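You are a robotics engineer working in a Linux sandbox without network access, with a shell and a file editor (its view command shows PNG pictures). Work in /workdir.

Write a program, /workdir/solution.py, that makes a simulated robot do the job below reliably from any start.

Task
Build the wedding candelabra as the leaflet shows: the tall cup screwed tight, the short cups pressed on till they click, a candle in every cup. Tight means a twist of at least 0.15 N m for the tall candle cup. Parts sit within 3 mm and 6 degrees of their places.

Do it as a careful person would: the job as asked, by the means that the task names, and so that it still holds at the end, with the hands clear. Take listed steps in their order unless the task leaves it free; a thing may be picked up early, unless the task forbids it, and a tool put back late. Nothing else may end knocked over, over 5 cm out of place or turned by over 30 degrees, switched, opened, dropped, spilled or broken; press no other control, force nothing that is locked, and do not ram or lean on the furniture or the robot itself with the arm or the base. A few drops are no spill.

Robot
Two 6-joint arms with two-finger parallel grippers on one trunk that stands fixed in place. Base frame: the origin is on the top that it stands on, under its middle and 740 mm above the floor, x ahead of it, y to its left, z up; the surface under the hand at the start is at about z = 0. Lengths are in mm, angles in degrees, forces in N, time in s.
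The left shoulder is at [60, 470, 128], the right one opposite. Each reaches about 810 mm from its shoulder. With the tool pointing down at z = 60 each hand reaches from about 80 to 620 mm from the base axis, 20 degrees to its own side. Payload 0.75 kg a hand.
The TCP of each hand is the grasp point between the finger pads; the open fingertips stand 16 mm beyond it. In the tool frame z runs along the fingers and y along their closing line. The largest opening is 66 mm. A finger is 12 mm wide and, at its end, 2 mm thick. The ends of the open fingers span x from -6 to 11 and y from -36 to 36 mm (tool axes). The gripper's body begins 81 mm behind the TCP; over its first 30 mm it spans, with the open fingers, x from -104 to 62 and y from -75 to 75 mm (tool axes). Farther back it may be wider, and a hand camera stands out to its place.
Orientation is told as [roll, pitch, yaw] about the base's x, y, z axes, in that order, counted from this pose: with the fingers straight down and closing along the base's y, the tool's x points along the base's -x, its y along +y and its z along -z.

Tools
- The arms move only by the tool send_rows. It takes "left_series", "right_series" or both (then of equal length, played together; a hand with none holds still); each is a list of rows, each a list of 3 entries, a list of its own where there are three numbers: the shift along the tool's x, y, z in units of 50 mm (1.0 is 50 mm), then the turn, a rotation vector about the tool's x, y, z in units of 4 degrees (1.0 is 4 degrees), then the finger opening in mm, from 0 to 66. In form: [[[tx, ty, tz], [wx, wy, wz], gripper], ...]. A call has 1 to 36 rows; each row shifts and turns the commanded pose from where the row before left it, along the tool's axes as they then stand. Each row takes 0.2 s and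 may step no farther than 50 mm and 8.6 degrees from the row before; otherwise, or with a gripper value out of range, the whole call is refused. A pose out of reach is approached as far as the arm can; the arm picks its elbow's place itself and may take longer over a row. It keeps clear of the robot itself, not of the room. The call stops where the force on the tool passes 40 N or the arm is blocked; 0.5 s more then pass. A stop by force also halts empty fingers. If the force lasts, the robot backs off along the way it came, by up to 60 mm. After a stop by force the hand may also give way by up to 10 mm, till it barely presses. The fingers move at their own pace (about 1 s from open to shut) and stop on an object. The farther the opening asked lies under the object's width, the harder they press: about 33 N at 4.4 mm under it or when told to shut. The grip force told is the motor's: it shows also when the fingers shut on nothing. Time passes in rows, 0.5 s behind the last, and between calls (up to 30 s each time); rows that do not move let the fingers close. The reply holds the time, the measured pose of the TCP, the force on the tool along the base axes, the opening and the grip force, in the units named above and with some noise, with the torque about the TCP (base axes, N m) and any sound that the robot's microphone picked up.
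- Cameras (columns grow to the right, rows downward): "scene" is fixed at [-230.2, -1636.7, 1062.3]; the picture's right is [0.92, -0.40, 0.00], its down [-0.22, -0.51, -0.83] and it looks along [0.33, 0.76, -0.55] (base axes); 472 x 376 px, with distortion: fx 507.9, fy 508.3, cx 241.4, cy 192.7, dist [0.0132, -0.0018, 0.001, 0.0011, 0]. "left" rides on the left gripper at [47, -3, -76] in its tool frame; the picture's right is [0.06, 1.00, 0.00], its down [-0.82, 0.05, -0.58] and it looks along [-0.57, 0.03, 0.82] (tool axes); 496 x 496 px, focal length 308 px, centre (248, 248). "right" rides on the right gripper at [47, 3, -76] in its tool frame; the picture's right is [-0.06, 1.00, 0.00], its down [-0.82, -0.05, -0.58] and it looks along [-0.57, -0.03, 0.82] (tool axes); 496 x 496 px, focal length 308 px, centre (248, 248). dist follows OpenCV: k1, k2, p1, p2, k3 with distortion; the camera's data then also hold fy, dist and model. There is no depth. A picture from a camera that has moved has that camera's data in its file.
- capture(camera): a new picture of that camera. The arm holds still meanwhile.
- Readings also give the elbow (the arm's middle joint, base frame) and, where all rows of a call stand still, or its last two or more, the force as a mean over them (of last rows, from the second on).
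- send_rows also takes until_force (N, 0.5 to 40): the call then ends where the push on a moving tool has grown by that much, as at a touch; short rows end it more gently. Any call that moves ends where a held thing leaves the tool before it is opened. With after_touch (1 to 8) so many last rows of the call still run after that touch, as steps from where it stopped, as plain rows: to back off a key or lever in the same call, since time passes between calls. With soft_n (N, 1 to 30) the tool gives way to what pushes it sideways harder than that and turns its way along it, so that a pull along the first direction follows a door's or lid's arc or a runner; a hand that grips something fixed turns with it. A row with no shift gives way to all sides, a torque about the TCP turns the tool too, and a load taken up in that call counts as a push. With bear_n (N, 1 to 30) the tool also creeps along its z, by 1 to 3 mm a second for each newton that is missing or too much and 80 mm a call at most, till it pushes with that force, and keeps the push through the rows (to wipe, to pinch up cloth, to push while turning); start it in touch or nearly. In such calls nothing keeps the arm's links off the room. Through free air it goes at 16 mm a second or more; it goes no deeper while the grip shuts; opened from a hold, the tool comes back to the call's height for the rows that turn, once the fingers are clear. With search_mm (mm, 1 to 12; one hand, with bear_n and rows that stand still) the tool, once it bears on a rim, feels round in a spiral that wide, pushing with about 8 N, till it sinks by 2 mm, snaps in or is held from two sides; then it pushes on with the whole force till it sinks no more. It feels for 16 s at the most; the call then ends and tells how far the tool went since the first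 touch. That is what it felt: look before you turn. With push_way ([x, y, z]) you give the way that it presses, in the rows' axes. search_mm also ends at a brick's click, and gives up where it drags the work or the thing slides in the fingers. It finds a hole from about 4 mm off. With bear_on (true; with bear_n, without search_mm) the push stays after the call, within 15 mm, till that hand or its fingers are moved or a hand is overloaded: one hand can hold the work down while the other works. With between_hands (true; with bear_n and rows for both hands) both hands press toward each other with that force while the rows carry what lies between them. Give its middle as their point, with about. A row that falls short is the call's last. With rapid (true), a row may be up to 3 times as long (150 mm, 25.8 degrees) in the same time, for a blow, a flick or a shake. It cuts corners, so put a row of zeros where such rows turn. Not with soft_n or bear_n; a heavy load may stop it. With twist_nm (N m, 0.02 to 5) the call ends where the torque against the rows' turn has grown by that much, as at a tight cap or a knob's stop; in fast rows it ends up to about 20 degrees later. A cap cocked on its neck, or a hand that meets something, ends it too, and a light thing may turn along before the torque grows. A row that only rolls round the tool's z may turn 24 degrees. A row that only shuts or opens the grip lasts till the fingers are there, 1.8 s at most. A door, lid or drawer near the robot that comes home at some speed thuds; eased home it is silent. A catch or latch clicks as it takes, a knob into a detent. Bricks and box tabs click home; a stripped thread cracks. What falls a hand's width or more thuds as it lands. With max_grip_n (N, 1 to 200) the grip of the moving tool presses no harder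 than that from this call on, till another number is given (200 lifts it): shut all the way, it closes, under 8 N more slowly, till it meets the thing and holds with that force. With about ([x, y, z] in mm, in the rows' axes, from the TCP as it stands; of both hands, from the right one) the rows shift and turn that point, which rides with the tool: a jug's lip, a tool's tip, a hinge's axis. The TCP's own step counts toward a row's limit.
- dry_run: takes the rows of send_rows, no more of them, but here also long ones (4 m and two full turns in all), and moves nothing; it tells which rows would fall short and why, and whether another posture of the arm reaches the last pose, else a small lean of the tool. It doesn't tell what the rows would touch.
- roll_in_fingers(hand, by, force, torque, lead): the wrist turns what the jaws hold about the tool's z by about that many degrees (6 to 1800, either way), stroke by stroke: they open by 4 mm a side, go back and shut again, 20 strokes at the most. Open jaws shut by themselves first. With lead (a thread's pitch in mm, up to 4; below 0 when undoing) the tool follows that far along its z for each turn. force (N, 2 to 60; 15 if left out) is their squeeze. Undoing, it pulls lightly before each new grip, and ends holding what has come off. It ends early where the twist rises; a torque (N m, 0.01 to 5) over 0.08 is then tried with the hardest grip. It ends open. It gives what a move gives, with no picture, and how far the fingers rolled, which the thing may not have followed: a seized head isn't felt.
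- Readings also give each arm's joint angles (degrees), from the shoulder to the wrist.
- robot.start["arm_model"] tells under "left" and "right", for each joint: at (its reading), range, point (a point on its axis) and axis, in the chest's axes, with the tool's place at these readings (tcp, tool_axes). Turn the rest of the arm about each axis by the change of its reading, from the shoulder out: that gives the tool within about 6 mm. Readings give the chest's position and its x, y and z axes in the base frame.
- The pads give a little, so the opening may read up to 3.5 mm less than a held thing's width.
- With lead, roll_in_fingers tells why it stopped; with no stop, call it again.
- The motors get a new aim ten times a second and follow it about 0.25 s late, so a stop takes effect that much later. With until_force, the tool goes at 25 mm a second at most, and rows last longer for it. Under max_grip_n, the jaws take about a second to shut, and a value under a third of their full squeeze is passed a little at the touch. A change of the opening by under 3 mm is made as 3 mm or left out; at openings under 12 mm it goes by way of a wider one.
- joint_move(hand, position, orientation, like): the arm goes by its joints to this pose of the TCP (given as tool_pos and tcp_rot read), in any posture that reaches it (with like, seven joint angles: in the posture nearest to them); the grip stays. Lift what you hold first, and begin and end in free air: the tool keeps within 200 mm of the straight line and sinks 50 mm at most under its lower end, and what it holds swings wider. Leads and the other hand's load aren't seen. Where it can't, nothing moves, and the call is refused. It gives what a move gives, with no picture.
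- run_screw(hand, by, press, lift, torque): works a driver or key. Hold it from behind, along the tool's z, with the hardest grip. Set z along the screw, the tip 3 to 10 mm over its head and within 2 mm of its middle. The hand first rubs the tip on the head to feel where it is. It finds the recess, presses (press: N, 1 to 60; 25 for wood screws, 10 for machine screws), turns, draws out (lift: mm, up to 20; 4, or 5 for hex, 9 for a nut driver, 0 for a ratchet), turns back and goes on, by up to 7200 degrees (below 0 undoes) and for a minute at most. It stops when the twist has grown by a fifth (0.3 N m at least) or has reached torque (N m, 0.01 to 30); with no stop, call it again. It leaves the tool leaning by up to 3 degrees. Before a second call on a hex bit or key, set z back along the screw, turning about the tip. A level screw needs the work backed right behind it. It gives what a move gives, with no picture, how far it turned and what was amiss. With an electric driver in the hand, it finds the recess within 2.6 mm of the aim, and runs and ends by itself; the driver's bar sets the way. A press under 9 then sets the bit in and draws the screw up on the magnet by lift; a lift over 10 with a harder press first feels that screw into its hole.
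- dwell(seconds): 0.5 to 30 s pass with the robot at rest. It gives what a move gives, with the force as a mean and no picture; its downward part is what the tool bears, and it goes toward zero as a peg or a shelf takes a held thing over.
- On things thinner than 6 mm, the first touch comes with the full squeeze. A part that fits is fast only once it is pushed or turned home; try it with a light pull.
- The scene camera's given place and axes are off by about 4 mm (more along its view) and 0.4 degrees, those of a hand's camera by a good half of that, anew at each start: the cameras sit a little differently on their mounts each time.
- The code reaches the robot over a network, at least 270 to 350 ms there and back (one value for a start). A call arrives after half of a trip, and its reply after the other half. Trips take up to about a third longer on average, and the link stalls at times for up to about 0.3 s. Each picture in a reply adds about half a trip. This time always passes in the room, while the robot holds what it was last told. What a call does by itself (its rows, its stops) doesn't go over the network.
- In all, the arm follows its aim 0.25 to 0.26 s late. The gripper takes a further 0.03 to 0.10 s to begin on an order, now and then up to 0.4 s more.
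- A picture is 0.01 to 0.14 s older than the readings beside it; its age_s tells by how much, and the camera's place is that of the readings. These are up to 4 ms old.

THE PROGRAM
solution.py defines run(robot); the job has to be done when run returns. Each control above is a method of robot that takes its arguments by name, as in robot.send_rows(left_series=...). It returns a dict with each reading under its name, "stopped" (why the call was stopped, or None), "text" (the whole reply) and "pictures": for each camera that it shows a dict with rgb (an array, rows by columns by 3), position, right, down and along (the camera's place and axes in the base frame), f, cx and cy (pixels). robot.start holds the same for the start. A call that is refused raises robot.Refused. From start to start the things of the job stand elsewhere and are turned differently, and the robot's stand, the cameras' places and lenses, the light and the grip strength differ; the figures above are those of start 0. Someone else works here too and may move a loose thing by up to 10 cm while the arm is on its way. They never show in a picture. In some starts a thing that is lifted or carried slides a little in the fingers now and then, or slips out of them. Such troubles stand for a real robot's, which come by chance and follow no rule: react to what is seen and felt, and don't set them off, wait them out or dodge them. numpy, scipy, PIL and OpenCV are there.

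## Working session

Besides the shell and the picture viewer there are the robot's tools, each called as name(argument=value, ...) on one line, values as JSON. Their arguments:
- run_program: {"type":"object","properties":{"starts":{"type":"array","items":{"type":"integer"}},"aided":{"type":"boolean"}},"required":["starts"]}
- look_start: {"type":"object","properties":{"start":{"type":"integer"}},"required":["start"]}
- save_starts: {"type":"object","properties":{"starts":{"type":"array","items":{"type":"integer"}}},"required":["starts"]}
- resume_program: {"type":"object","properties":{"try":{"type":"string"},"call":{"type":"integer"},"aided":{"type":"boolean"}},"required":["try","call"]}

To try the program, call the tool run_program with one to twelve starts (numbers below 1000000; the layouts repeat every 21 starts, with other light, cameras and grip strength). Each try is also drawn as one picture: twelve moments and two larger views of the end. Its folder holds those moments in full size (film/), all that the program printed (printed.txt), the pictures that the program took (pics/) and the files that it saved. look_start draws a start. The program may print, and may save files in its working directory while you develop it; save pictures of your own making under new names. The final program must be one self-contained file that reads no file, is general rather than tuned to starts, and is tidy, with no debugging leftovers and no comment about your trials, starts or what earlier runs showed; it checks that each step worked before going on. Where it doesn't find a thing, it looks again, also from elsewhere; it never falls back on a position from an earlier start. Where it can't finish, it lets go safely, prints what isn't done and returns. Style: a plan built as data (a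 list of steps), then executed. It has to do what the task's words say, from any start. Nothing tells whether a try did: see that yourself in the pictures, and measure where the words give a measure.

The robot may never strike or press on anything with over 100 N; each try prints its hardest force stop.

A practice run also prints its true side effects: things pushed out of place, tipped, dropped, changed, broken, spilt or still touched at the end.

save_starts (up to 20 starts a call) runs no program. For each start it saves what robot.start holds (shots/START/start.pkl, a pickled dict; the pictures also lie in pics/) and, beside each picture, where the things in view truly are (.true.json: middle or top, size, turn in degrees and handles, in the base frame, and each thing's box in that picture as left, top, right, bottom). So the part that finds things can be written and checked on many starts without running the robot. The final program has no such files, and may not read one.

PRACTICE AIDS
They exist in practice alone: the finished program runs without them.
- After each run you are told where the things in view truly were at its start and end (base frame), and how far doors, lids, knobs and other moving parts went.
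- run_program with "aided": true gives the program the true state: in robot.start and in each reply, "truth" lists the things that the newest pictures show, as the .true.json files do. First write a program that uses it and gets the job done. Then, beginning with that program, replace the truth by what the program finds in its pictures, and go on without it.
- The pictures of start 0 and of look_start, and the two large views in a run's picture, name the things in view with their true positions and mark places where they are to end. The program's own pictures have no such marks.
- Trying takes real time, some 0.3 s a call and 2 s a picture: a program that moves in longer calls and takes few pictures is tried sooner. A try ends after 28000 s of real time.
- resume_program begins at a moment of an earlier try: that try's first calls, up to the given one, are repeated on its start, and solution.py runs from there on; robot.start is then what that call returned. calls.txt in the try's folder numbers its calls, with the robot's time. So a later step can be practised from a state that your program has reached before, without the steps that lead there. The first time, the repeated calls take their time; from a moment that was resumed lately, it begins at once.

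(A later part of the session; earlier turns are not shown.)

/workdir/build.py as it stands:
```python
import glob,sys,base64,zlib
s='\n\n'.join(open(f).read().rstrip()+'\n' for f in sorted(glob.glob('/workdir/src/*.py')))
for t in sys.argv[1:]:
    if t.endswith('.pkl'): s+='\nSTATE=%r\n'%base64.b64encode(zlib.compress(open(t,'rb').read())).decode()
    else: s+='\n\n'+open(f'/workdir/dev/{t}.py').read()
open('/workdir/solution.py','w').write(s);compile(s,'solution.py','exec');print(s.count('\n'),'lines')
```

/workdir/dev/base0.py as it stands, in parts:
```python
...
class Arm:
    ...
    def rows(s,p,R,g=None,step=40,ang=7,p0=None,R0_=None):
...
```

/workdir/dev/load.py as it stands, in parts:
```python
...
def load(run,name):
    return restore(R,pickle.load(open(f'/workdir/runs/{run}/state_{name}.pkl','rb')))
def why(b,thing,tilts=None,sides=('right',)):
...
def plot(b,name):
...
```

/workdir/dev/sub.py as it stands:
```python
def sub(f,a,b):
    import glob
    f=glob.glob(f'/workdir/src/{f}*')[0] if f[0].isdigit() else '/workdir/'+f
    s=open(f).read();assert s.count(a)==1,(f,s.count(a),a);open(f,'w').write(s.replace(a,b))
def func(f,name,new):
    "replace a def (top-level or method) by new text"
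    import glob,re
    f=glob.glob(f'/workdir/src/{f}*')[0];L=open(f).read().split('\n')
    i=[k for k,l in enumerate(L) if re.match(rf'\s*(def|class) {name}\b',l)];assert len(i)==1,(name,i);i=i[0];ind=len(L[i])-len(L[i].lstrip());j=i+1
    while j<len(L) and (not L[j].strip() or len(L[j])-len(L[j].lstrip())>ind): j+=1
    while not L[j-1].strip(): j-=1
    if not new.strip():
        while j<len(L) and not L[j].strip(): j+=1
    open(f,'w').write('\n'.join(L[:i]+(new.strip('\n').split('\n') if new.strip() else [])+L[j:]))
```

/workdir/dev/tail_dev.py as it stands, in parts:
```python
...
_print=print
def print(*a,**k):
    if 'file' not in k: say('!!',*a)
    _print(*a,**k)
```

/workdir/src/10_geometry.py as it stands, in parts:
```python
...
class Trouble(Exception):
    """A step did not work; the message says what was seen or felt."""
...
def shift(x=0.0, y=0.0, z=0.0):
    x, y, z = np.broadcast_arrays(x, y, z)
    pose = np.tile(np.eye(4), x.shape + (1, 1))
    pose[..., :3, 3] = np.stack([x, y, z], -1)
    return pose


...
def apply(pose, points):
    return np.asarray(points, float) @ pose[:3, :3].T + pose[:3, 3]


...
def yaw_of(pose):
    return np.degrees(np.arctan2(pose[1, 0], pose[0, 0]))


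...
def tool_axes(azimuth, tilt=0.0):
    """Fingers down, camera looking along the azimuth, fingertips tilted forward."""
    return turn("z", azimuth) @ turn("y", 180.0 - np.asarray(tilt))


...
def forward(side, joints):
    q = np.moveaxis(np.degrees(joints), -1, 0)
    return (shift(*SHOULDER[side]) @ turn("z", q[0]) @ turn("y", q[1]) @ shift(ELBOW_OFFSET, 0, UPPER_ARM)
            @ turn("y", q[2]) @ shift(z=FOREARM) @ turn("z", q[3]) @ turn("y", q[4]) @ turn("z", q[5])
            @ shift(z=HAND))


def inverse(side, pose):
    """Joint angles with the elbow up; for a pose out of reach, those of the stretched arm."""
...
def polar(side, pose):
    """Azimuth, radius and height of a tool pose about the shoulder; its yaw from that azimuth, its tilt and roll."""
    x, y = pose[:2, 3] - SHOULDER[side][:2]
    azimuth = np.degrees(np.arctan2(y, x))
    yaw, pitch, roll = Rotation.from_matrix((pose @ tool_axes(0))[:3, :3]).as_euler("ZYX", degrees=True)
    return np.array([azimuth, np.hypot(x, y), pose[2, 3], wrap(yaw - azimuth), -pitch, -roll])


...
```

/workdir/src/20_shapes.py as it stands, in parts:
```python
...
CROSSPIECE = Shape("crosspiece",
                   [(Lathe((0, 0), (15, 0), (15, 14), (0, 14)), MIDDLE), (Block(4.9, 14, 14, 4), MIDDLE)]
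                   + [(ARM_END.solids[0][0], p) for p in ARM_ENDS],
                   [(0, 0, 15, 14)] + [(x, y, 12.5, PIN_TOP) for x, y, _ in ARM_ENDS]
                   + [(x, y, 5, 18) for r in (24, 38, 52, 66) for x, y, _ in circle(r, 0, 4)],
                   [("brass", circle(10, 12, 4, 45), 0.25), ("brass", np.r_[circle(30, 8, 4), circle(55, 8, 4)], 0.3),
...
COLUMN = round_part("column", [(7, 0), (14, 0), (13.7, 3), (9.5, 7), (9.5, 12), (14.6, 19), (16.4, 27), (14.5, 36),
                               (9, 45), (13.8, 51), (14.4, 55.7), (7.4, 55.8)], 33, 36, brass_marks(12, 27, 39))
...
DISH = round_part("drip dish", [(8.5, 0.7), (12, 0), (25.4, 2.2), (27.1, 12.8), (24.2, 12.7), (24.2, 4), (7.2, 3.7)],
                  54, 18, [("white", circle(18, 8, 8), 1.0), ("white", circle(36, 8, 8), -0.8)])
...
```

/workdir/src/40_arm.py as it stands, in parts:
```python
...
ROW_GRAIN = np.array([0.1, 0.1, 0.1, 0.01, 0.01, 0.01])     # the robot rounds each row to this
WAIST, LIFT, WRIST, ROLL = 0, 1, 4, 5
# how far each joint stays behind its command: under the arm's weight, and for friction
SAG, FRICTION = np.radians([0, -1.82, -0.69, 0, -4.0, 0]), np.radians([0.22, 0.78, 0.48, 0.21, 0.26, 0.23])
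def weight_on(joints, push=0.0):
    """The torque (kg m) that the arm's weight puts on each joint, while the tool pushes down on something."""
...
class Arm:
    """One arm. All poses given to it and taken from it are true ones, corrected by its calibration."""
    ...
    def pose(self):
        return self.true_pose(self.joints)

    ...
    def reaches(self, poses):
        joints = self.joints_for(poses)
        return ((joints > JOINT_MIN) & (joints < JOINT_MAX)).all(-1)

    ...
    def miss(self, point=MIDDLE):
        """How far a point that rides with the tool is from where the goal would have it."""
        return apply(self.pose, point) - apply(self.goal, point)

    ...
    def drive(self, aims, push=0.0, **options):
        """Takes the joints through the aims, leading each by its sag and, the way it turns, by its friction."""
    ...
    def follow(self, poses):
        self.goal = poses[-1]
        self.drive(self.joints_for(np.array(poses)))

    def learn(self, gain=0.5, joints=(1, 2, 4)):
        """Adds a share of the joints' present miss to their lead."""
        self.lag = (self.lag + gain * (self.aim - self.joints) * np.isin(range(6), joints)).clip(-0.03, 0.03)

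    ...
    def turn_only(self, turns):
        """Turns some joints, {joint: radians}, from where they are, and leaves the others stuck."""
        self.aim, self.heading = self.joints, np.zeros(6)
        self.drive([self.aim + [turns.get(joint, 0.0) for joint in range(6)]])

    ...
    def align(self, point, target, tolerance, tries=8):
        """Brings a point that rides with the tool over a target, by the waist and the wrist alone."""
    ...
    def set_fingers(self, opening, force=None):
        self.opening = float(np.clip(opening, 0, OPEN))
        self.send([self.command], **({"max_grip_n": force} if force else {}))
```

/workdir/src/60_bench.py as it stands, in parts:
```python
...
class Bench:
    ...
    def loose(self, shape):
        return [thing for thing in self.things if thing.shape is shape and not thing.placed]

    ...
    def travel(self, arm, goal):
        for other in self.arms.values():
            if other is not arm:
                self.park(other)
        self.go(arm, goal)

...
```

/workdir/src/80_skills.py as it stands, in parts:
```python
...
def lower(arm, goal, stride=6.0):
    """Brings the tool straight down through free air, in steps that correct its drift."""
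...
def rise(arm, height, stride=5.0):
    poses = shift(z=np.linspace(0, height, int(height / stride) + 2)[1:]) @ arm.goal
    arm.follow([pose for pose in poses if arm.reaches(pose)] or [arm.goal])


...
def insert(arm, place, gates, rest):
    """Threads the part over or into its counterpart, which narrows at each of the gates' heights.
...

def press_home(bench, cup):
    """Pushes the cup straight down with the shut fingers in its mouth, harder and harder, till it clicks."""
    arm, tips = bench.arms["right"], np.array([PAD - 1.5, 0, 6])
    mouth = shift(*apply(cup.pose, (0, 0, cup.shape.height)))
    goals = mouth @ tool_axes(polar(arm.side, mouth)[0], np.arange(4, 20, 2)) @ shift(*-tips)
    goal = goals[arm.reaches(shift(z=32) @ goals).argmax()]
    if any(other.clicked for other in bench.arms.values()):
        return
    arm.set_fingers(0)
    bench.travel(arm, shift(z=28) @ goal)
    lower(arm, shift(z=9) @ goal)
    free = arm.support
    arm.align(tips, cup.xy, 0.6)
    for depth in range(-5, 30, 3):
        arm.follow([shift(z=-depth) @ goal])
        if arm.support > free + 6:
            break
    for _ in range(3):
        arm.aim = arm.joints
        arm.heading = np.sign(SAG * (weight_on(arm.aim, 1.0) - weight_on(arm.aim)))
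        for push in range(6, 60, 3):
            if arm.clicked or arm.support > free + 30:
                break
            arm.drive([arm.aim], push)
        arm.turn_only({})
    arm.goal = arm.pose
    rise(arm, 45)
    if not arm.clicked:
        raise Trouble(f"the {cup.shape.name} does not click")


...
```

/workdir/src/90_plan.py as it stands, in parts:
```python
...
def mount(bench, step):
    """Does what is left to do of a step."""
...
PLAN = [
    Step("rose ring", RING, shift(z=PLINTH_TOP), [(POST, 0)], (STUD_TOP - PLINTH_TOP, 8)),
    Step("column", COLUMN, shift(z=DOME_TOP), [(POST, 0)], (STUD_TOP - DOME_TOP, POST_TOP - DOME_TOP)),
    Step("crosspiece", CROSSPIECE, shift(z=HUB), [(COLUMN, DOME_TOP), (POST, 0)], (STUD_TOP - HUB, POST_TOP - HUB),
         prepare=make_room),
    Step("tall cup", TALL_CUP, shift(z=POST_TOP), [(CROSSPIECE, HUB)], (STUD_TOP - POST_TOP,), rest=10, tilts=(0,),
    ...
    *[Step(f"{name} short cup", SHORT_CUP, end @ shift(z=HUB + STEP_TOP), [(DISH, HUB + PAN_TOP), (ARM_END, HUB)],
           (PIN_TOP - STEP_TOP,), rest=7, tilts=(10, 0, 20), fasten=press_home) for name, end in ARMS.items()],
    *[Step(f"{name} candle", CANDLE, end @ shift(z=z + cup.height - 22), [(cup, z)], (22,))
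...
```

resume_program(try="023_start11", call=784, aided=true)

```text
start 11: the program ran to its end; ended at 1518 s after 210 calls; force stops 0; side effects: none; picture: runs/026_start11/film.png
truly, at the start (base frame, mm): marble plinth middle [409.0, -133.0, 58.0], turned -92.0 degrees; rose ring middle [429.0, -298.0, 19.0], turned 94.0 degrees; candelabra column middle [224.0, -415.0, 28.0], turned 59.0 degrees; candelabra crosspiece middle [212.0, -235.0, 18.0], turned -79.0 degrees; drip dish middle [144.0, 20.0, 7.0], turned 59.0 degrees; drip dish middle [155.0, 122.0, 7.0], turned 12.0 degrees; drip dish middle [235.0, 122.0, 7.0], turned -4.0 degrees; drip dish middle [319.0, 213.0, 7.0], turned -162.0 degrees; dinner candle middle [460.0, -11.0, 63.0], turned -77.0 degrees; dinner candle middle [449.0, 38.0, 63.0], turned -77.0 degrees; dinner candle middle [438.0, 87.0, 63.0], turned -77.0 degrees; dinner candle middle [427.0, 135.0, 63.0], turned -77.0 degrees; dinner candle middle [417.0, 184.0, 63.0], turned -77.0 degrees; tall candle cup middle [342.0, -442.0, 30.0], turned 162.0 degrees; short candle cup middle [291.0, -84.0, 20.0], turned 34.0 degrees; short candle cup middle [88.0, -58.0, 20.0], turned 67.0 degrees
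truly, at the end (base frame, mm): marble plinth middle [407.0, -137.0, 58.0], turned -94.0 degrees; rose ring middle [408.0, -136.0, 43.0], turned 85.0 degrees; candelabra column middle [407.0, -138.0, 62.0], turned 53.0 degrees; candelabra crosspiece middle [407.0, -137.0, 108.0], turned -96.0 degrees; drip dish middle [491.0, -147.0, 118.0], turned -8.0 degrees; drip dish middle [417.0, -53.0, 118.0], turned -4.0 degrees; drip dish middle [398.0, -221.0, 118.0], turned -31.0 degrees; drip dish middle [322.0, -128.0, 118.0], turned 50.0 degrees; dinner candle middle [219.0, -59.0, 55.0], turned -58.0 degrees; dinner candle middle [449.0, 38.0, 63.0], turned -78.0 degrees; dinner candle middle [438.0, 87.0, 63.0], turned -78.0 degrees; dinner candle middle [427.0, 135.0, 63.0], turned -78.0 degrees; dinner candle middle [416.0, 184.0, 63.0], turned -78.0 degrees; tall candle cup middle [407.0, -137.0, 135.0], turned 167.0 degrees; short candle cup middle [417.0, -53.0, 136.0], turned 38.0 degrees; short candle cup middle [492.0, -147.0, 136.0], turned 36.0 degrees
EXC RuntimeError('stop')
```

```bash
cd /workdir; awk '/^goal/{p=1} />> confirm/{p=0} p' runs/026_start11/log.txt | cut -c1-150
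```

```text
goal [ 49.6 552.7 174.8   0.0   8.0   0.0]
#823 r n8 at [418.3 -48.8 191.1] miss [ 0.3 -0.1 -3.7] F [12.6  0.2  5.0] S3.2 gap 39.8   
#824 r n1 at [418.0 -49.1 192.1] miss [-0.2 -0.1 -2.8] F [ 7.7 -0.3  1.5] S0.4 gap 25.8   
#825 r n1 at [418.3 -48.6 186.2] miss [ 0.4 -0.0 -3.9] F [14.1 -0.5  3.2] S1.3 gap 25.8   
#826 r n1 at [418.4 -48.3 183.5] miss [ 0.7  0.1 -2.0] F [13.0  0.6  4.3] S2.7 gap 25.8   
#827 r n1 at [417.5 -49.1 180.2] miss [-0.5  0.3 -0.7] F [13.3 -0.3  4.1] S2.5 gap 25.8   
#828 r n1 at [418.0 -48.6 178.5] miss [0.3 0.2 0.6] F [12.4  0.0  3.3] S1.9 gap 25.8   
#829 r n1 at [417.8 -48.7 174.0] miss [ 0.1  0.3 -0.9] F [12.1 -0.2  3.9] S2.6 gap 25.8   
#830 r n1 at [417.4 -49.1 172.7] miss [-0.5  0.3  0.8] F [12.7 -0.2  3.3] S2.0 gap 25.8   
#831 r n1 at [417.5 -48.8 172.7] miss [-0.2  0.5  3.8] F [11.5 -0.5  5.1] S3.7 gap 25.8   
#832 r n1 at [417.5 -48.9 172.7] miss [-0.3  0.5  6.8] F [ 9.9 -0.8  4.8] S3.6 gap 25.8   
#833 r n1 at [417.1 -49.2 172.6] miss [-0.8  0.6  9.7] F [10.6 -0.8  6.7] S5.5 gap 25.8   
#834 r n1 at [417.2 -49.0 172.5] miss [-0.6  0.6 12.6] F [ 9.8 -1.0  8.7] S7.5 gap 25.8   
#835 r n1 at [416.9 -49.2 172.5] miss [-1.0  0.7 15.6] F [ 9.8 -1.1 11.0] S9.8 gap 25.8   
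#836 look ('drip dish', [417.0, -53.0, 118.0], -4.0, 0) ('candle cup', [417.0, -53.0, 137.0], 38.0, 1) ('rose ring', [408.0, -136.0, 43.0], 85.0, 0)
#837 r n1 at [415.7 -50.5 172.3] miss [-2.7  0.8 15.4] F [ 9.5 -0.5 12.3] S11.4 gap 25.8   
#838 r n1 at [415.3 -51.0 172.1] miss [-3.4  0.7 15.2] F [3.1 1.1 9.9] S9.6 gap 25.8   
#839 r n1 at [414.8 -51.9 171.9] miss [-4.4  0.6 15.0] F [-6.2  0.4  5.4] S6.1 gap 25.8   
#840 r n1 at [414.7 -52.0 171.8] miss [-4.5  0.6 14.9] F [-7.6 -0.6  7.1] S8.0 gap 25.8   
#841 r n1 at [415.0 -51.7 171.7] miss [-4.1  0.5 14.8] F [ 4.0 -0.1 14.5] S13.7 gap 25.8   
#842 r n1 at [415.0 -51.8 171.4] miss [-4.2  0.5 14.5] F [-6.5 -0.1 12.2] S12.8 gap 25.8   
#843 r n1 at [414.7 -51.7 171.3] miss [-4.3  0.8 14.4] F [-6.9 -0.3 13.7] S14.4 gap 25.8   
#844 r n1 at [414.7 -51.7 171.3] miss [-4.3  0.8 14.4] F [-7.7 -0.1 14.0] S14.7 gap 25.8   
#845 r n1 at [414.7 -51.6 171.3] miss [-4.2  0.8 14.4] F [-4.2 -0.3 18.3] S18.5 gap 25.8   
#846 r n1 at [414.7 -51.6 171.2] miss [-4.2  0.8 14.3] F [-0.6  1.3 23.2] S22.9 gap 25.8   
#847 r n1 at [414.9 -51.5 171.2] miss [-4.0  0.7 14.3] F [-4.2  0.2 24.5] S24.7 gap 25.8   
#848 r n1 at [415.8 -50.7 171.0] miss [-2.8  0.6 14.1] F [ 4.7 -0.2 27.7] S27.2 gap 25.8   
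     heard: snap
pose [ 49.7 549.9 171.0  -0.1   9.7   0.3] push 42
clicked True
#849 look ('drip dish', [417.0, -53.0, 118.0], -4.0, 0) ('candle cup', [416.0, -54.0, 136.0], 38.0, 3) ('rose ring', [408.0, -136.0, 43.0], 85.0, 0)
#850 r n2 at [415.3 -51.3 171.9] miss [-3.6  0.6 15.0] F [11.8  0.1  5.0] S3.9 gap 25.8   
#851 r n7 at [413.5 -53.4 205.9] miss [-2.7  0.0  4.1] F [-9.0 -0.3 -4.8] S-3.3 gap 25.8   
#852 look ('drip dish', [417.0, -53.0, 118.0], -4.0, 0) ('candle cup', [417.0, -53.0, 136.0], 38.0, 0) ('rose ring', [408.0, -136.0, 43.0], 85.0, 0)
goal [ 36.5 424.2 174.5   0.0   6.0  -0.0]
#891 r n7 at [ 401.1 -217.3  192.8] miss [ 0.4  0.3 -1.7] F [2.2 0.8 2.4] S1.7 gap 39.5   
#892 r n1 at [ 401.0 -217.4  191.3] miss [ 0.2  0.2 -3.2] F [2.0 0.8 2.6] S1.9 gap 25.5   
#893 r n1 at [ 401.2 -217.3  187.5] miss [ 0.5  0.2 -2.3] F [2.6 0.0 3.0] S2.3 gap 25.5   
#894 r n1 at [ 400.3 -217.6  183.4] miss [-0.4  0.5 -1.8] F [2.7 0.5 3.0] S2.3 gap 25.5   
#895 r n1 at [ 400.9 -217.5  181.1] miss [0.0 0.3 0.6] F [2.5 1.4 3.2] S2.5 gap 25.5   
#896 r n1 at [ 401.1 -217.5  177.8] miss [0.2 0.1 0.3] F [2.9 0.1 3.2] S2.6 gap 25.5   
#897 r n1 at [ 400.8 -217.6  175.9] miss [-0.1  0.2  1.4] F [2.4 0.5 2.3] S1.6 gap 25.5   
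#898 r n1 at [ 400.8 -217.6  173.2] miss [-0.1  0.2  1.7] F [0.6 0.9 2.1] S1.7 gap 25.5   
#899 r n1 at [ 401.7 -217.4  171.7] miss [ 0.8 -0.2  3.2] F [ 2.2 -0.2  9.5] S8.7 gap 25.5   
#900 look ('drip dish', [398.0, -221.0, 118.0], -31.0, 0) ('bra column', [407.0, -138.0, 62.0], 53.0, 0) ('ble plinth', [407.0, -137.0, 58.0], -94.0, 
#901 r n1 at [ 401.4 -217.6  171.6] miss [ 0.4 -0.1  3.1] F [0.4 0.4 9.5] S9.6 gap 25.5   
#902 r n1 at [ 400.4 -218.0  171.5] miss [-0.6  0.2  3.0] F [0.4 0.9 8.6] S8.5 gap 25.5   
#903 r n1 at [ 400.4 -218.0  171.4] miss [-0.6  0.2  2.9] F [-2.3 -0.4  9.9] S10.3 gap 25.5   
#904 r n1 at [ 400.3 -218.1  171.3] miss [-0.8  0.1  2.8] F [ 2.0 -0.7 12.4] S12.0 gap 25.5   
#905 r n1 at [ 400.2 -218.2  171.1] miss [-0.9  0.1  2.6] F [-0.3 -0.9 12.5] S12.6 gap 25.5   
#906 r n1 at [ 400.2 -218.5  171.1] miss [-1.1 -0.1  2.6] F [ 1.6 -0.9 15.4] S14.6 gap 25.5   
#907 r n1 at [ 400.0 -218.4  170.3] miss [-1.2  0.1  1.8] F [ 0.0  0.0 16.1] S15.7 gap 25.5   
     heard: snap
pose [ 36.5 423.0 170.3   0.1   5.8  -0.0] push 27
clicked True
#908 look ('drip dish', [398.0, -221.0, 118.0], -31.0, 0) ('bra column', [407.0, -138.0, 62.0], 53.0, 0) ('candle cup', [407.0, -138.0, 135.0], 167.0,
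#909 r n1 at [ 400.5 -218.1  170.7] miss [-0.6  0.0  2.2] F [3.5 0.3 1.5] S1.4 gap 25.5   
#910 r n7 at [ 400.4 -218.2  200.5] miss [-0.1 -0.0 -0.2] F [-1.3  0.1 -3.0] S-2.4 gap 25.5   
#911 look ('drip dish', [398.0, -221.0, 118.0], -31.0, 0) ('bra column', [407.0, -138.0, 62.0], 53.0, 0) ('ble plinth', [407.0, -137.0, 58.0], -94.0, 
goal [ 52.6 436.3 174.8   0.0   6.0  -0.0]
#976 r n7 at [ 325.2 -123.2  192.3] miss [ 0.3 -0.0 -2.4] F [ 1.9 -0.4  2.4] S1.9 gap 39.5   
#977 r n1 at [ 324.6 -123.2  191.4] miss [-0.0  0.4 -3.3] F [-1.2 -0.0 -0.8] S-0.2 gap 25.5   
#978 r n1 at [ 325.1 -122.6  191.0] miss [0.7 0.4 0.9] F [1.7 0.0 3.4] S2.8 gap 25.5   
#979 r n1 at [ 324.7 -123.2  185.8] miss [0.0 0.3 0.4] F [ 1.9 -0.1  2.5] S1.8 gap 25.5   
#980 r n1 at [ 324.7 -123.2  177.5] miss [ 0.0  0.3 -3.2] F [2.4 0.0 2.4] S1.7 gap 25.5   
#981 r n1 at [ 324.8 -123.1  175.2] miss [ 0.2  0.3 -2.5] F [ 2.3 -0.6  2.7] S2.1 gap 25.5   
#982 r n1 at [ 324.7 -123.1  172.7] miss [ 0.1  0.4 -2.0] F [2.8 0.6 3.0] S2.4 gap 25.5   
#983 r n1 at [ 325.0 -122.6  172.2] miss [0.7 0.5 0.4] F [ 2.8 -0.5 11.1] S10.2 gap 25.5   
#984 look ('drip dish', [322.0, -128.0, 118.0], 51.0, 0) ('ble plinth', [407.0, -137.0, 58.0], -94.0, 0) ('crosspiece', [407.0, -137.0, 108.0], -96.0,
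#985 r n1 at [ 324.9 -122.6  172.1] miss [0.6 0.6 0.3] F [ 1.0  0.3 13.1] S12.9 gap 25.5   
#986 r n1 at [ 324.7 -122.9  172.0] miss [0.2 0.5 0.3] F [ 0.4  0.8 13.2] S13.2 gap 25.5   
#987 r n1 at [ 324.6 -123.0  171.9] miss [0.1 0.6 0.2] F [ 2.0 -0.3 16.1] S15.4 gap 25.5   
#988 r n1 at [ 324.3 -123.4  171.9] miss [-0.4  0.6  0.2] F [-0.2 -0.7 14.5] S14.5 gap 25.5   
#989 r n1 at [ 324.4 -123.0  170.9] miss [-0.0  0.7 -0.8] F [ 3.3 -0.1 18.2] S17.2 gap 25.5   
     heard: snap
pose [ 52.7 436.2 170.9  -0.0   6.2   0.3] push 21
clicked True
#990 look ('drip dish', [322.0, -128.0, 118.0], 50.0, 0) ('ble plinth', [407.0, -137.0, 58.0], -94.0, 0) ('crosspiece', [407.0, -137.0, 108.0], -96.0,
#991 r n1 at [ 324.6 -123.0  171.0] miss [ 0.1  0.6 -0.8] F [ 1.9 -0.7  6.8] S6.0 gap 25.5   
#992 r n7 at [ 324.4 -123.3  196.9] miss [-0.4 -0.0 -4.1] F [-0.8 -0.1 -3.7] S-3.2 gap 25.5   
#993 look ('drip dish', [322.0, -128.0, 118.0], 50.0, 0) ('ble plinth', [407.0, -137.0, 58.0], -94.0, 0) ('crosspiece', [407.0, -137.0, 108.0], -96.0,
```

```bash
cd /workdir && cat > /tmp/k.py <<'E'
import sys;sys.path.insert(0,'/workdir/dev')
from load import *
from load import _print
np.set_printoptions(precision=2)
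def torques(side,q,F,M):
    T=forward(side,q);out=[]
    for j in range(6):
        D=forward(side,q+1e-5*np.eye(6)[j]);v=(D[:3,3]-T[:3,3])/1e-5/1000;w=Rotation.from_matrix(D[:3,:3]@T[:3,:3].T).as_rotvec()/1e-5
        out.append(v@F+w@M)
    return np.array(out)
for run in ('023_start11','023_start4','023_start12','023_start19'):
    raw,_=pickle.load(open(f'/workdir/runs/{run}/raw.pkl','rb'));rows=[]
    for n,s,c,cmd,goal,r,clock,held,head in raw:
        if s!='right' or c!='send_rows': continue
        a=Arm.__new__(Arm);a.side=s;a.reply={s+'_'+k:v for k,v in r.items()}
        q=a.joints;tau=torques(s,q,np.array(r['contact_force']),np.array(r['moment']))
        rows.append(np.r_[np.degrees(inverse(s,cmd)-q),weight_on(q),tau,a.support])
    A=np.array(rows);_print(run,len(A))
    for j in (0,1,2,3,4):
        X=np.c_[A[:,6+j],A[:,12+j],np.ones(len(A))];w=np.linalg.lstsq(X,A[:,j],rcond=None)[0];res=A[:,j]-X@w
        free=abs(A[:,18])<5
        _print('  j',j,'sag/kgm %.2f  deg/Nm %.3f  const %.2f  rms %.3f  model deg/Nm %.3f'%(*w,res.std(),np.degrees(SAG[j])/9.81),'free tau pct',np.percentile(A[free,12+j],[5,25,75,95]))
E
python3 /tmp/k.py
```

```text
023_start11 983
  j 0 sag/kgm 0.00  deg/Nm -0.134  const 0.02  rms 0.572  model deg/Nm 0.000 free tau pct [-0.46 -0.17  0.21  0.50]
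  j 1 sag/kgm -1.82  deg/Nm -0.285  const 0.29  rms 0.931  model deg/Nm -0.186 free tau pct [-1.54 -0.96  0.36  1.49]
  j 2 sag/kgm -0.75  deg/Nm -0.132  const 0.08  rms 0.573  model deg/Nm -0.070 free tau pct [-2.88 -1.44  0.44  2.31]
  j 3 sag/kgm 0.00  deg/Nm -0.045  const 0.03  rms 0.191  model deg/Nm 0.000 free tau pct [-0.17 -0.06  0.07  0.19]
  j 4 sag/kgm -5.53  deg/Nm -0.023  const -0.03  rms 0.888  model deg/Nm -0.408 free tau pct [-2.30 -0.75  0.19  1.39]
023_start4 782
  j 0 sag/kgm 0.00  deg/Nm -0.112  const 0.04  rms 1.554  model deg/Nm 0.000 free tau pct [-0.57 -0.22  0.20  0.51]
  j 1 sag/kgm -1.68  deg/Nm -0.193  const 0.32  rms 1.409  model deg/Nm -0.186 free tau pct [-1.53 -0.85  0.33  1.28]
  j 2 sag/kgm -2.45  deg/Nm -0.215  const 0.70  rms 0.718  model deg/Nm -0.070 free tau pct [-2.49 -1.23  0.59  2.00]
  j 3 sag/kgm 0.00  deg/Nm -0.409  const 0.04  rms 0.349  model deg/Nm 0.000 free tau pct [-0.18 -0.07  0.08  0.20]
  j 4 sag/kgm -7.51  deg/Nm -0.063  const -0.05  rms 1.052  model deg/Nm -0.408 free tau pct [-1.88 -0.45  0.29  1.14]
023_start12 1066
  j 0 sag/kgm 0.00  deg/Nm -0.258  const -0.02  rms 0.737  model deg/Nm 0.000 free tau pct [-0.43 -0.17  0.22  0.62]
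  j 1 sag/kgm -1.24  deg/Nm -0.216  const 0.02  rms 0.908  model deg/Nm -0.186 free tau pct [-1.38 -0.75  0.40  1.32]
  j 2 sag/kgm -2.89  deg/Nm -0.198  const 0.96  rms 1.282  model deg/Nm -0.070 free tau pct [-2.11 -1.15  0.73  2.10]
  j 3 sag/kgm 0.00  deg/Nm -0.326  const 0.05  rms 0.210  model deg/Nm 0.000 free tau pct [-0.17 -0.07  0.08  0.22]
  j 4 sag/kgm -7.16  deg/Nm 0.091  const -0.06  rms 1.498  model deg/Nm -0.408 free tau pct [-1.46 -0.42  0.28  1.26]
023_start19 900
  j 0 sag/kgm 0.00  deg/Nm -0.117  const -0.03  rms 0.610  model deg/Nm 0.000 free tau pct [-0.35 -0.13  0.17  0.41]
  j 1 sag/kgm -0.74  deg/Nm -0.357  const -0.27  rms 0.963  model deg/Nm -0.186 free tau pct [-1.16 -0.64  0.20  0.88]
  j 2 sag/kgm -0.31  deg/Nm -0.229  const -0.06  rms 1.690  model deg/Nm -0.070 free tau pct [-1.45 -0.84  0.31  1.41]
  j 3 sag/kgm 0.00  deg/Nm -0.071  const 0.02  rms 0.222  model deg/Nm 0.000 free tau pct [-0.17 -0.06  0.08  0.19]
  j 4 sag/kgm -8.90  deg/Nm 0.185  const -0.04  rms 0.934  model deg/Nm -0.408 free tau pct [-0.90 -0.23  0.19  0.78]
```

```bash
cd /workdir && cat >> /tmp/k.py <<'E'
E
sed -i 's/^for run in.*/for run in ("023_start11","023_start4","023_start12","023_start19","026_start11"):/' /tmp/k.py && python3 - <<'E'
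s=open('/tmp/k.py').read()
i=s.index("    A=np.array(rows)")
s=s[:i]+'''    A=np.array(rows);ok=(A[1:,18]>6)&(A[:-1,18]>6);D=(A[1:]-A[:-1])[ok];_print(run,len(D))
    for j in (1,2,4):
        x,y=D[:,j],D[:,12+j];m=abs(x)<1.5;x,y=x[m],y[m];k=(x@y)/(x@x)
        _print('  j',j,'Nm/deg %.2f -> deg/Nm %.3f  rms %.2f  sd(x) %.2f model %.3f'%(k,1/k,(y-k*x).std(),x.std(),np.degrees(SAG[j])/9.81))
    if run[:3]=='026':
        for r in A[(A[:,18]>5)][3:16]: _print(r[[1,2,4]],r[[13,14,16]],r[18].round(1))
'''
open('/tmp/k.py','w').write(s)
E
python3 /tmp/k.py
```

```text
023_start11 115
  j 1 Nm/deg -2.74 -> deg/Nm -0.365  rms 1.64  sd(x) 0.12 model -0.186
  j 2 Nm/deg -0.23 -> deg/Nm -4.355  rms 1.90  sd(x) 0.13 model -0.070
  j 4 Nm/deg -0.52 -> deg/Nm -1.924  rms 0.92  sd(x) 0.18 model -0.408
023_start4 30
  j 1 Nm/deg -1.71 -> deg/Nm -0.586  rms 1.28  sd(x) 0.28 model -0.186
  j 2 Nm/deg -5.38 -> deg/Nm -0.186  rms 1.21  sd(x) 0.13 model -0.070
  j 4 Nm/deg 0.37 -> deg/Nm 2.683  rms 0.52  sd(x) 0.22 model -0.408
023_start12 38
  j 1 Nm/deg -2.39 -> deg/Nm -0.418  rms 1.19  sd(x) 0.16 model -0.186
  j 2 Nm/deg 1.50 -> deg/Nm 0.667  rms 1.39  sd(x) 0.15 model -0.070
  j 4 Nm/deg -0.96 -> deg/Nm -1.044  rms 0.55  sd(x) 0.26 model -0.408
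023_start19 29
  j 1 Nm/deg -1.19 -> deg/Nm -0.842  rms 0.46  sd(x) 0.10 model -0.186
  j 2 Nm/deg 0.81 -> deg/Nm 1.239  rms 0.82  sd(x) 0.13 model -0.070
  j 4 Nm/deg -0.69 -> deg/Nm -1.448  rms 0.27  sd(x) 0.25 model -0.408
026_start11 27
  j 1 Nm/deg -1.76 -> deg/Nm -0.569  rms 1.05  sd(x) 0.22 model -0.186
  j 2 Nm/deg -3.39 -> deg/Nm -0.295  rms 1.51  sd(x) 0.21 model -0.070
  j 4 Nm/deg -1.10 -> deg/Nm -0.911  rms 0.82  sd(x) 0.23 model -0.408
[-1.04  0.02  0.02] [-5.41 -5.12 -2.10] 9.8
[-0.35 -0.03  0.26] [-6.25 -5.67 -2.24] 11.4
[ 0.15 -0.33  0.48] [-5.29 -3.84 -0.96] 9.6
[ 0.45 -0.26  0.23] [-3.33 -0.81  0.95] 6.1
[ 0.60  0.09 -0.05] [-4.36 -1.18  1.13] 8.0
[0.90 0.14 0.13] [-7.52 -5.27 -1.03] 13.7
[1.24 0.11 0.25] [-7.03 -2.99  0.81] 12.8
[1.58 0.11 0.33] [-7.90 -3.45  0.81] 14.4
[1.68 0.56 0.00] [-8.09 -3.39  1.00] 14.7
[1.96 0.68 0.02] [-10.12  -5.26   0.32] 18.5
[2.26 0.74 0.08] [-12.54  -7.39  -0.44] 22.9
[2.53 0.87 0.10] [-13.57  -7.35   0.08] 24.7
[2.79 0.96 0.47] [-14.93  -9.96  -1.80] 27.2
```

```bash
cd /workdir && cat > /tmp/e3.py <<'E'
import sys;sys.path.insert(0,'/workdir/dev')
from sub import *
func('80','press_home','''
def press_home(bench, cup):
    """Pushes the cup straight down with a fingertip on either side of its rim, harder and harder, till it clicks."""
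    if any(arm.clicked for arm in bench.arms.values()):
        return
    arm, tips = bench.arms["right"], np.array([7.0, 0, 16])
    rim = shift(*apply(cup.pose, (0, 0, cup.shape.height)))
    goals = rim @ tool_axes(polar(arm.side, rim)[0], np.arange(6, 30, 2)) @ shift(*-tips)
    goal = goals[arm.reaches(shift(z=32) @ goals).argmax()]
    bench.travel(arm, shift(z=24) @ goal)
    arm.set_fingers(25.5)
    lower(arm, shift(z=6) @ goal)
    free = arm.support
    arm.align(tips, cup.xy, 0.6)
    for depth in range(-3, 18, 3):
        arm.follow([shift(z=-depth) @ goal])
        if arm.support > free + 5 or (depth > 0 and arm.miss()[2] > 5):
            break
    arm.aim, arm.heading = arm.joints, np.eye(6)[LIFT]
    for push in range(6, 60, 3):
        if arm.clicked or arm.support > free + 30:
            break
        arm.drive([arm.aim], push)
        arm.learn(0.6, (ELBOW, WRIST))
    arm.turn_only({})
    arm.goal = arm.pose
    rise(arm, 35)
    if not arm.clicked:
        raise Trouble(f"the {cup.shape.name} does not click")
''')
sub('40','WAIST, LIFT, WRIST, ROLL = 0, 1, 4, 5','WAIST, LIFT, ELBOW, WRIST, ROLL = 0, 1, 2, 4, 5')
sub('40','joints=(1, 2, 4)','joints=(LIFT, ELBOW, WRIST)')
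E
python3 /tmp/e3.py; cat > dev/tail_pre.py <<'E'
def carry_out(b,step):
    i=PLAN.index(step)
    if i<9: return
    if i>11: raise RuntimeError('stop')
    try: mount(b,step)
    except Trouble as t: print(t);raise RuntimeError('stop')
E
python3 build.py tail_dev tail_all tail_pre runs/023_start11/state_8.pkl
```

```text
1840 lines
```

resume_program(try="023_start11", call=784, aided=true)

```text
start 11: the program ran to its end; ended at 1524 s after 210 calls; force stops 0; side effects: none; picture: runs/027_start11/film.png
truly, at the start (base frame, mm): marble plinth middle [409.0, -133.0, 58.0], turned -92.0 degrees; rose ring middle [429.0, -298.0, 19.0], turned 94.0 degrees; candelabra column middle [224.0, -415.0, 28.0], turned 59.0 degrees; candelabra crosspiece middle [212.0, -235.0, 18.0], turned -79.0 degrees; drip dish middle [144.0, 20.0, 7.0], turned 59.0 degrees; drip dish middle [155.0, 122.0, 7.0], turned 12.0 degrees; drip dish middle [235.0, 122.0, 7.0], turned -4.0 degrees; drip dish middle [319.0, 213.0, 7.0], turned -162.0 degrees; dinner candle middle [460.0, -11.0, 63.0], turned -77.0 degrees; dinner candle middle [449.0, 38.0, 63.0], turned -77.0 degrees; dinner candle middle [438.0, 87.0, 63.0], turned -77.0 degrees; dinner candle middle [427.0, 135.0, 63.0], turned -77.0 degrees; dinner candle middle [417.0, 184.0, 63.0], turned -77.0 degrees; tall candle cup middle [342.0, -442.0, 30.0], turned 162.0 degrees; short candle cup middle [291.0, -84.0, 20.0], turned 34.0 degrees; short candle cup middle [88.0, -58.0, 20.0], turned 67.0 degrees
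truly, at the end (base frame, mm): marble plinth middle [407.0, -137.0, 58.0], turned -94.0 degrees; rose ring middle [408.0, -136.0, 43.0], turned 85.0 degrees; candelabra column middle [407.0, -138.0, 62.0], turned 52.0 degrees; candelabra crosspiece middle [407.0, -137.0, 108.0], turned -96.0 degrees; drip dish middle [491.0, -147.0, 118.0], turned -8.0 degrees; drip dish middle [417.0, -53.0, 118.0], turned -4.0 degrees; drip dish middle [398.0, -221.0, 118.0], turned -31.0 degrees; drip dish middle [323.0, -128.0, 118.0], turned 50.0 degrees; dinner candle middle [219.0, -59.0, 55.0], turned -58.0 degrees; dinner candle middle [449.0, 38.0, 63.0], turned -78.0 degrees; dinner candle middle [438.0, 87.0, 63.0], turned -78.0 degrees; dinner candle middle [427.0, 135.0, 63.0], turned -78.0 degrees; dinner candle middle [416.0, 184.0, 63.0], turned -78.0 degrees; tall candle cup middle [407.0, -137.0, 135.0], turned 167.0 degrees; short candle cup middle [417.0, -53.0, 136.0], turned 49.0 degrees; short candle cup middle [492.0, -147.0, 136.0], turned 36.0 degrees
EXC RuntimeError('stop')
```

```bash
cd /workdir; awk '/^>> press_home/{p=1;n=0} />> confirm/{p=0} p&&n++>6' runs/027_start11/log.txt | cut -c1-100
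```

```text
#831 r n1 at [418.9 -49.8 181.1] miss [ 0.3 -0.8 -0.0] F [10.6  1.5  2.6] S1.2 gap 25.2   
#832 r n1 at [419.0 -49.1 181.1] miss [ 0.9 -0.4 -0.0] F [10.5 -0.3  3.5] S2.2 gap 25.2   
#833 r n1 at [418.0 -50.1 178.4] miss [-0.5 -0.3 -2.7] F [12.0 -0.1  3.7] S2.4 gap 25.2   
#834 r n1 at [417.9 -50.2 178.5] miss [-0.7 -0.2  0.4] F [ 5.1  0.3 -0.3] S-0.5 gap 25.2   
#835 r n1 at [417.4 -50.4 175.6] miss [-1.2  0.0  0.5] F [11.9 -0.7  4.3] S2.9 gap 25.2   
#836 r n1 at [417.0 -50.7 172.6] miss [-1.6  0.1  0.5] F [12.6  1.0  4.8] S3.5 gap 25.5   
#837 r n1 at [417.0 -50.5 172.6] miss [-1.5  0.3  3.5] F [10.9 -0.5  4.5] S3.3 gap 25.5   
#838 r n1 at [417.1 -50.4 172.5] miss [-1.3  0.2  6.4] F [11.4 -0.5  6.8] S5.5 gap 25.5   
#839 r n1 at [416.3 -51.2 172.5] miss [-2.5  0.3  6.4] F [-5.8 -0.3  1.6] S2.4 gap 25.5   
#840 r n1 at [416.2 -51.2 172.6] miss [-2.6  0.4  6.5] F [-2.8 -0.8  2.2] S2.6 gap 25.5   
#841 r n1 at [416.2 -51.3 172.6] miss [-2.6  0.4  6.5] F [-6.2 -0.7  0.1] S0.7 gap 25.5   
#842 r n1 at [417.0 -50.5 172.5] miss [-1.5  0.3  6.4] F [-11.4   0.2   1.0] S2.2 gap 25.5   
#843 r n1 at [417.4 -50.0 172.2] miss [-0.8  0.3  6.1] F [ 2.8 -0.2 10.6] S10.0 gap 25.5   
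#844 r n1 at [417.7 -49.6 172.0] miss [-0.3  0.3  5.9] F [ 4.5  0.1 18.4] S17.5 gap 25.5   
#845 r n1 at [417.6 -49.9 171.3] miss [-0.6  0.2  5.2] F [-2.3 -0.2 16.0] S16.0 gap 25.5   
     heard: snap
#846 r n1 at [418.2 -49.5 171.6] miss [0.0 0.1 5.5] F [ 9.7 -0.1  6.7] S5.6 gap 25.2   
#847 r n8 at [417.5 -50.4 213.0] miss [-1.1 -0.1  6.5] F [-11.6  -0.8  -5.0] S-3.0 gap 25.2   
#894 r n1 at [ 401.1 -217.2  177.1] miss [ 0.1  0.3 -0.3] F [ 3.2 -0.8  3.0] S2.3 gap 25.8   
#895 r n1 at [ 400.9 -217.3  175.0] miss [-0.2  0.3  0.6] F [1.3 0.3 2.7] S2.2 gap 25.8   
#896 r n1 at [ 401.5 -217.0  173.1] miss [0.5 0.2 1.7] F [1.8 0.6 2.7] S2.2 gap 25.8   
#897 r n1 at [ 401.7 -216.8  171.9] miss [0.8 0.2 3.5] F [ 1.8 -1.3  9.6] S8.8 gap 25.8   
#898 r n1 at [ 401.7 -216.8  171.8] miss [0.8 0.2 3.4] F [-0.1 -1.7  8.6] S8.4 gap 25.8   
#899 r n1 at [ 401.7 -216.9  171.8] miss [0.7 0.2 3.4] F [-1.6  0.4  9.2] S9.3 gap 25.8   
#900 r n1 at [ 401.5 -217.0  171.8] miss [0.5 0.2 3.4] F [-3.5  0.9  7.3] S7.8 gap 25.8   
#901 r n1 at [ 401.6 -216.9  171.8] miss [0.6 0.2 3.4] F [-0.6  0.3 11.7] S11.2 gap 25.8   
#902 r n1 at [ 401.6 -216.9  171.7] miss [0.6 0.2 3.3] F [-3.7 -0.7 11.0] S11.3 gap 25.8   
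#903 r n1 at [ 401.7 -216.8  171.6] miss [0.8 0.2 3.2] F [-2.0 -1.1 15.7] S15.2 gap 25.8   
#904 r n1 at [ 401.7 -216.8  171.5] miss [0.8 0.2 3.1] F [-1.6 -0.8 15.3] S15.0 gap 25.8   
#905 r n1 at [ 401.7 -216.8  171.5] miss [0.8 0.2 3.1] F [-5.2 -1.0 15.1] S15.6 gap 25.8   
#906 r n1 at [ 401.5 -217.0  170.6] miss [0.5 0.2 2.2] F [-1.8 -1.0 17.6] S17.4 gap 25.8   
     heard: snap
#907 r n1 at [ 401.4 -217.2  170.8] miss [0.3 0.1 2.4] F [ 4.1 -1.2  3.1] S2.3 gap 25.8   
#908 r n8 at [ 402.5 -217.2  206.4] miss [ 0.9 -0.7  0.6] F [-0.0 -0.2 -3.9] S-3.6 gap 25.8   
#982 r n1 at [ 326.0 -123.5  180.2] miss [ 0.1 -0.4 -0.4] F [1.6 1.1 0.5] S0.2 gap 25.5   
#983 r n1 at [ 325.4 -123.1  176.6] miss [ 0.1  0.3 -1.0] F [2.4 0.0 3.3] S2.6 gap 25.5   
#984 r n1 at [ 325.1 -123.5  173.5] miss [-0.4  0.3 -1.2] F [1.8 0.2 2.6] S2.1 gap 25.5   
#985 r n1 at [ 325.5 -123.0  172.4] miss [0.2 0.3 0.7] F [2.0 1.0 5.0] S4.5 gap 25.5   
#986 r n1 at [ 326.1 -122.5  172.0] miss [1.0 0.1 3.4] F [ 3.6  1.1 14.2] S13.2 gap 25.5   
#987 r n1 at [ 326.1 -122.4  172.0] miss [1.1 0.2 3.4] F [-1.3 -0.1 10.8] S10.7 gap 25.5   
#988 r n1 at [ 326.2 -122.2  172.0] miss [1.3 0.2 3.4] F [ 1.4  0.2 14.2] S13.4 gap 25.5   
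#989 r n1 at [ 326.2 -122.1  171.9] miss [1.4 0.3 3.3] F [ 1.1  0.1 13.7] S13.0 gap 25.5   
#990 r n1 at [ 326.2 -122.1  171.9] miss [1.4 0.3 3.2] F [ 0.4  0.2 15.6] S15.3 gap 25.5   
#991 r n1 at [ 325.3 -123.1  171.1] miss [0.0 0.4 2.4] F [-4.0 -0.2 13.4] S13.7 gap 25.5   
     heard: snap
#992 r n1 at [ 325.2 -123.2  171.1] miss [-0.1  0.4  2.5] F [ 5.9 -1.7  6.5] S5.5 gap 25.5   
#993 r n8 at [ 324.5 -122.6  202.6] miss [ 0.0  0.9 -3.6] F [ 0.2  0.1 -3.5] S-3.2 gap 25.5   
```

```bash
cd /workdir && cat > /tmp/t3.py <<'E'
import sys,time;sys.path.insert(0,'/workdir/dev')
from load import *
from load import _print
b=load('023_start17','0');t=b.loose(COLUMN)[0];_print(t.pose[:3,3],polar('right',t.pose)[:2]);why(b,t)
b=load('023_start18','1');t=b.loose(CROSSPIECE)[0];_print(t.pose[:3,3],polar('right',t.pose)[:2],yaw_of(t.pose));why(b,t);plot(b,'/tmp/p18.png')
b=load('023_start14','6');t=b.loose(DISH)[0];_print(t.pose[:3,3],polar('right',t.pose)[:2]);why(b,t,sides=('right','left'))
E
python3 /tmp/t3.py; python3 - <<'E'
import cv2,numpy as np,glob
ims=[cv2.imread(sorted(glob.glob(f'/workdir/runs/023_start{s}/film/*'))[-1]) for s in (14,17,18)]
print([i.shape for i in ims], sorted(glob.glob('/workdir/runs/023_start14/film/*')))
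E
```

```text
[ 194.0 -473.9   -0.0] [ -1.7 134.0]
right tilt 15 -111:F-4/-4 -102:F-10/-10 -92:F-15/-15 -81:F-15/-15 -68:F-13/-13 -54:F-8/-8 53:F-11/-11 67:F-10/-10 80:F-15/-15 92:F-15/-15 102:F-12/-12 112:F-6/-6
right tilt -0 -108:F-8/-8 -98:F-6/-6 -88:F-3/-3 -78:F-4/-4 -68:F-6/-6 -58:F-4/-4 -49:F2/2 -39:F9/9 -29:F5/5 -19:F2/2 -9:F0/0 0:F2/2 10:F1/1 20:F1/1 30:F4/4 39:F8/8 49:F4/4 59:F-2/-2 69:F-5/-5 79:F-5/-5 89:F-3/-3 99:F-4/-4 109:F-8/-8
right tilt 30 
right tilt 45 
[ 107.0 -252.5   -0.0] [ 77.8 222.5] 78.04581330084567
right tilt 10 -61:15/15 61:15/15
right tilt 0 -44:16/16 44:16/16
right tilt 20 -85:15/15 84:15/15
[74.5  7.7 -0.0] [ 88.3 477.9]
right tilt 15 -107:-15/-15 -98:-15/-15 -89:-15/-15 -79:-15/-15 -68:-15/-15 -57:-15/-15 -45:-15/-15 -33:-15/-15 -19:-15/-15 -5:-15/-15 8:-17/-17 22:-23/-23 35:-29/-29 47:-38/-38 59:-42/-42 69:-42/-42 79:-42/-42 89:-42/-42 98:-42/-42 107:-42/-42
right tilt -0 -114:-18/-18 -104:-19/-19 -94:-19/-19 -84:-18/-18 -74:-18/-18 -64:-18/-18 -54:-17/-17 -44:-17/-17 -34:-16/-16 -25:-16/-16 -15:-15/-15 -5:-15/-15 5:-15/-15 15:-15/-15 25:-19/-19 35:-22/-22 45:-22/-22 55:-22/-22 65:-22/-22 75:-22/-22 85:-22/-22 95:-22/-22 105:-22/-22 115:-22/-22
right tilt 30 -112:-15/-15 -105:-15/-15 -98:-15/-15 -90:-15/-15 -81:-15/-15 -70:-15/-15 -55:-15/-15 -35:-15/-15 -8:-15/-15 20:-15/-15 43:-17/-17 59:-27/-27 72:-37/-37 81:-42/-42 90:-42/-42 97:-42/-42 104:-42/-42 110:-42/-42
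right tilt 42 -114:-2/-2 -111:-5/-5 -107:-7/-7 -104:-10/-10 -101:-11/-11 94:-15/-15 97:-17/-17 101:-30/-30 104:-42/-42 107:-42/-42 110:-42/-42 114:-42/-42
left tilt 15 -109:-42/-42 -100:-42/-42 -91:-42/-42 -82:-42/-42 -72:-42/-42 -61:-36/-36 -49:-28/-28 -37:-22/-22 -24:-16/-16 -10:-15/-15 4:-15/-15 19:-15/-15 32:-15/-15 45:-15/-15 57:-15/-15 68:-15/-15 79:-15/-15 89:-15/-15 98:-15/-15 107:-15/-15
left tilt -0 -106:-22/-22 -96:-22/-22 -86:-22/-22 -76:-22/-22 -66:-22/-22 -56:-22/-22 -46:-22/-22 -36:-18/-18 -26:-15/-15 -16:-15/-15 -6:-15/-15 4:-15/-15 13:-16/-16 23:-17/-17 33:-17/-17 43:-18/-18 53:-18/-18 63:-18/-18 73:-18/-18 83:-19/-19 93:-19/-19 103:-18/-18 113:-18/-18
left tilt 30 -113:-42/-42 -107:-42/-42 -100:-42/-42 -93:-42/-42 -85:-35/-35 -75:-25/-25 -63:-15/-15 -46:-15/-15 -22:-15/-15 8:-15/-15 37:-15/-15 57:-15/-15 72:-15/-15 83:-15/-15 91:-15/-15 99:-15/-15 106:-15/-15 112:-15/-15
left tilt 42 -114:-42/-42 -111:-40/-40 -108:-27/-27 -105:-15/-15 -104:-15/-15 -103:-15/-15 106:-10/-10 107:-6/-6 110:-4/-4 112:-1/-1
[(400, 640, 3), (400, 640, 3), (400, 640, 3)] ['/workdir/runs/023_start14/film/00_0s.png', '/workdir/runs/023_start14/film/01_38s.png', '/workdir/runs/023_start14/film/02_91s.png', '/workdir/runs/023_start14/film/03_140s.png', '/workdir/runs/023_start14/film/04_238s.png', '/workdir/runs/023_start14/film/05_365s.png', '/workdir/runs/023_start14/film/06_500s.png', '/workdir/runs/023_start14/film/07_762s.png', '/workdir/runs/023_start14/film/08_894s.png', '/workdir/runs/023_start14/film/09_1059s.png', '/workdir/runs/023_start14/film/10_1306s.png', '/workdir/runs/023_start14/film/11_1491s.png']
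```

```bash
cd /workdir && ls runs/023_start14/film/ runs/023_start14/pics | head -20; python3 - <<'E'
import cv2,numpy as np,glob
ims=[cv2.imread(sorted(glob.glob(f'/workdir/runs/023_start{s}/film/*'))[-1]) for s in (14,17,18)]
im=cv2.imread('/workdir/runs/023_start14/film.png');print(im.shape)
cv2.imwrite('/tmp/m.png',np.vstack([np.hstack(ims[:2]),np.hstack([ims[2],cv2.resize(cv2.imread('/tmp/p18.png'),(640,400))])]))
E
```

```text
runs/023_start14/film/:
00_0s.png
01_38s.png
02_91s.png
03_140s.png
04_238s.png
05_365s.png
06_500s.png
07_762s.png
08_894s.png
09_1059s.png
10_1306s.png
11_1491s.png

runs/023_start14/pics:
000_left.json
000_left.png
000_right.json
000_right.png
000_scene.json
(1000, 1280, 3)
```

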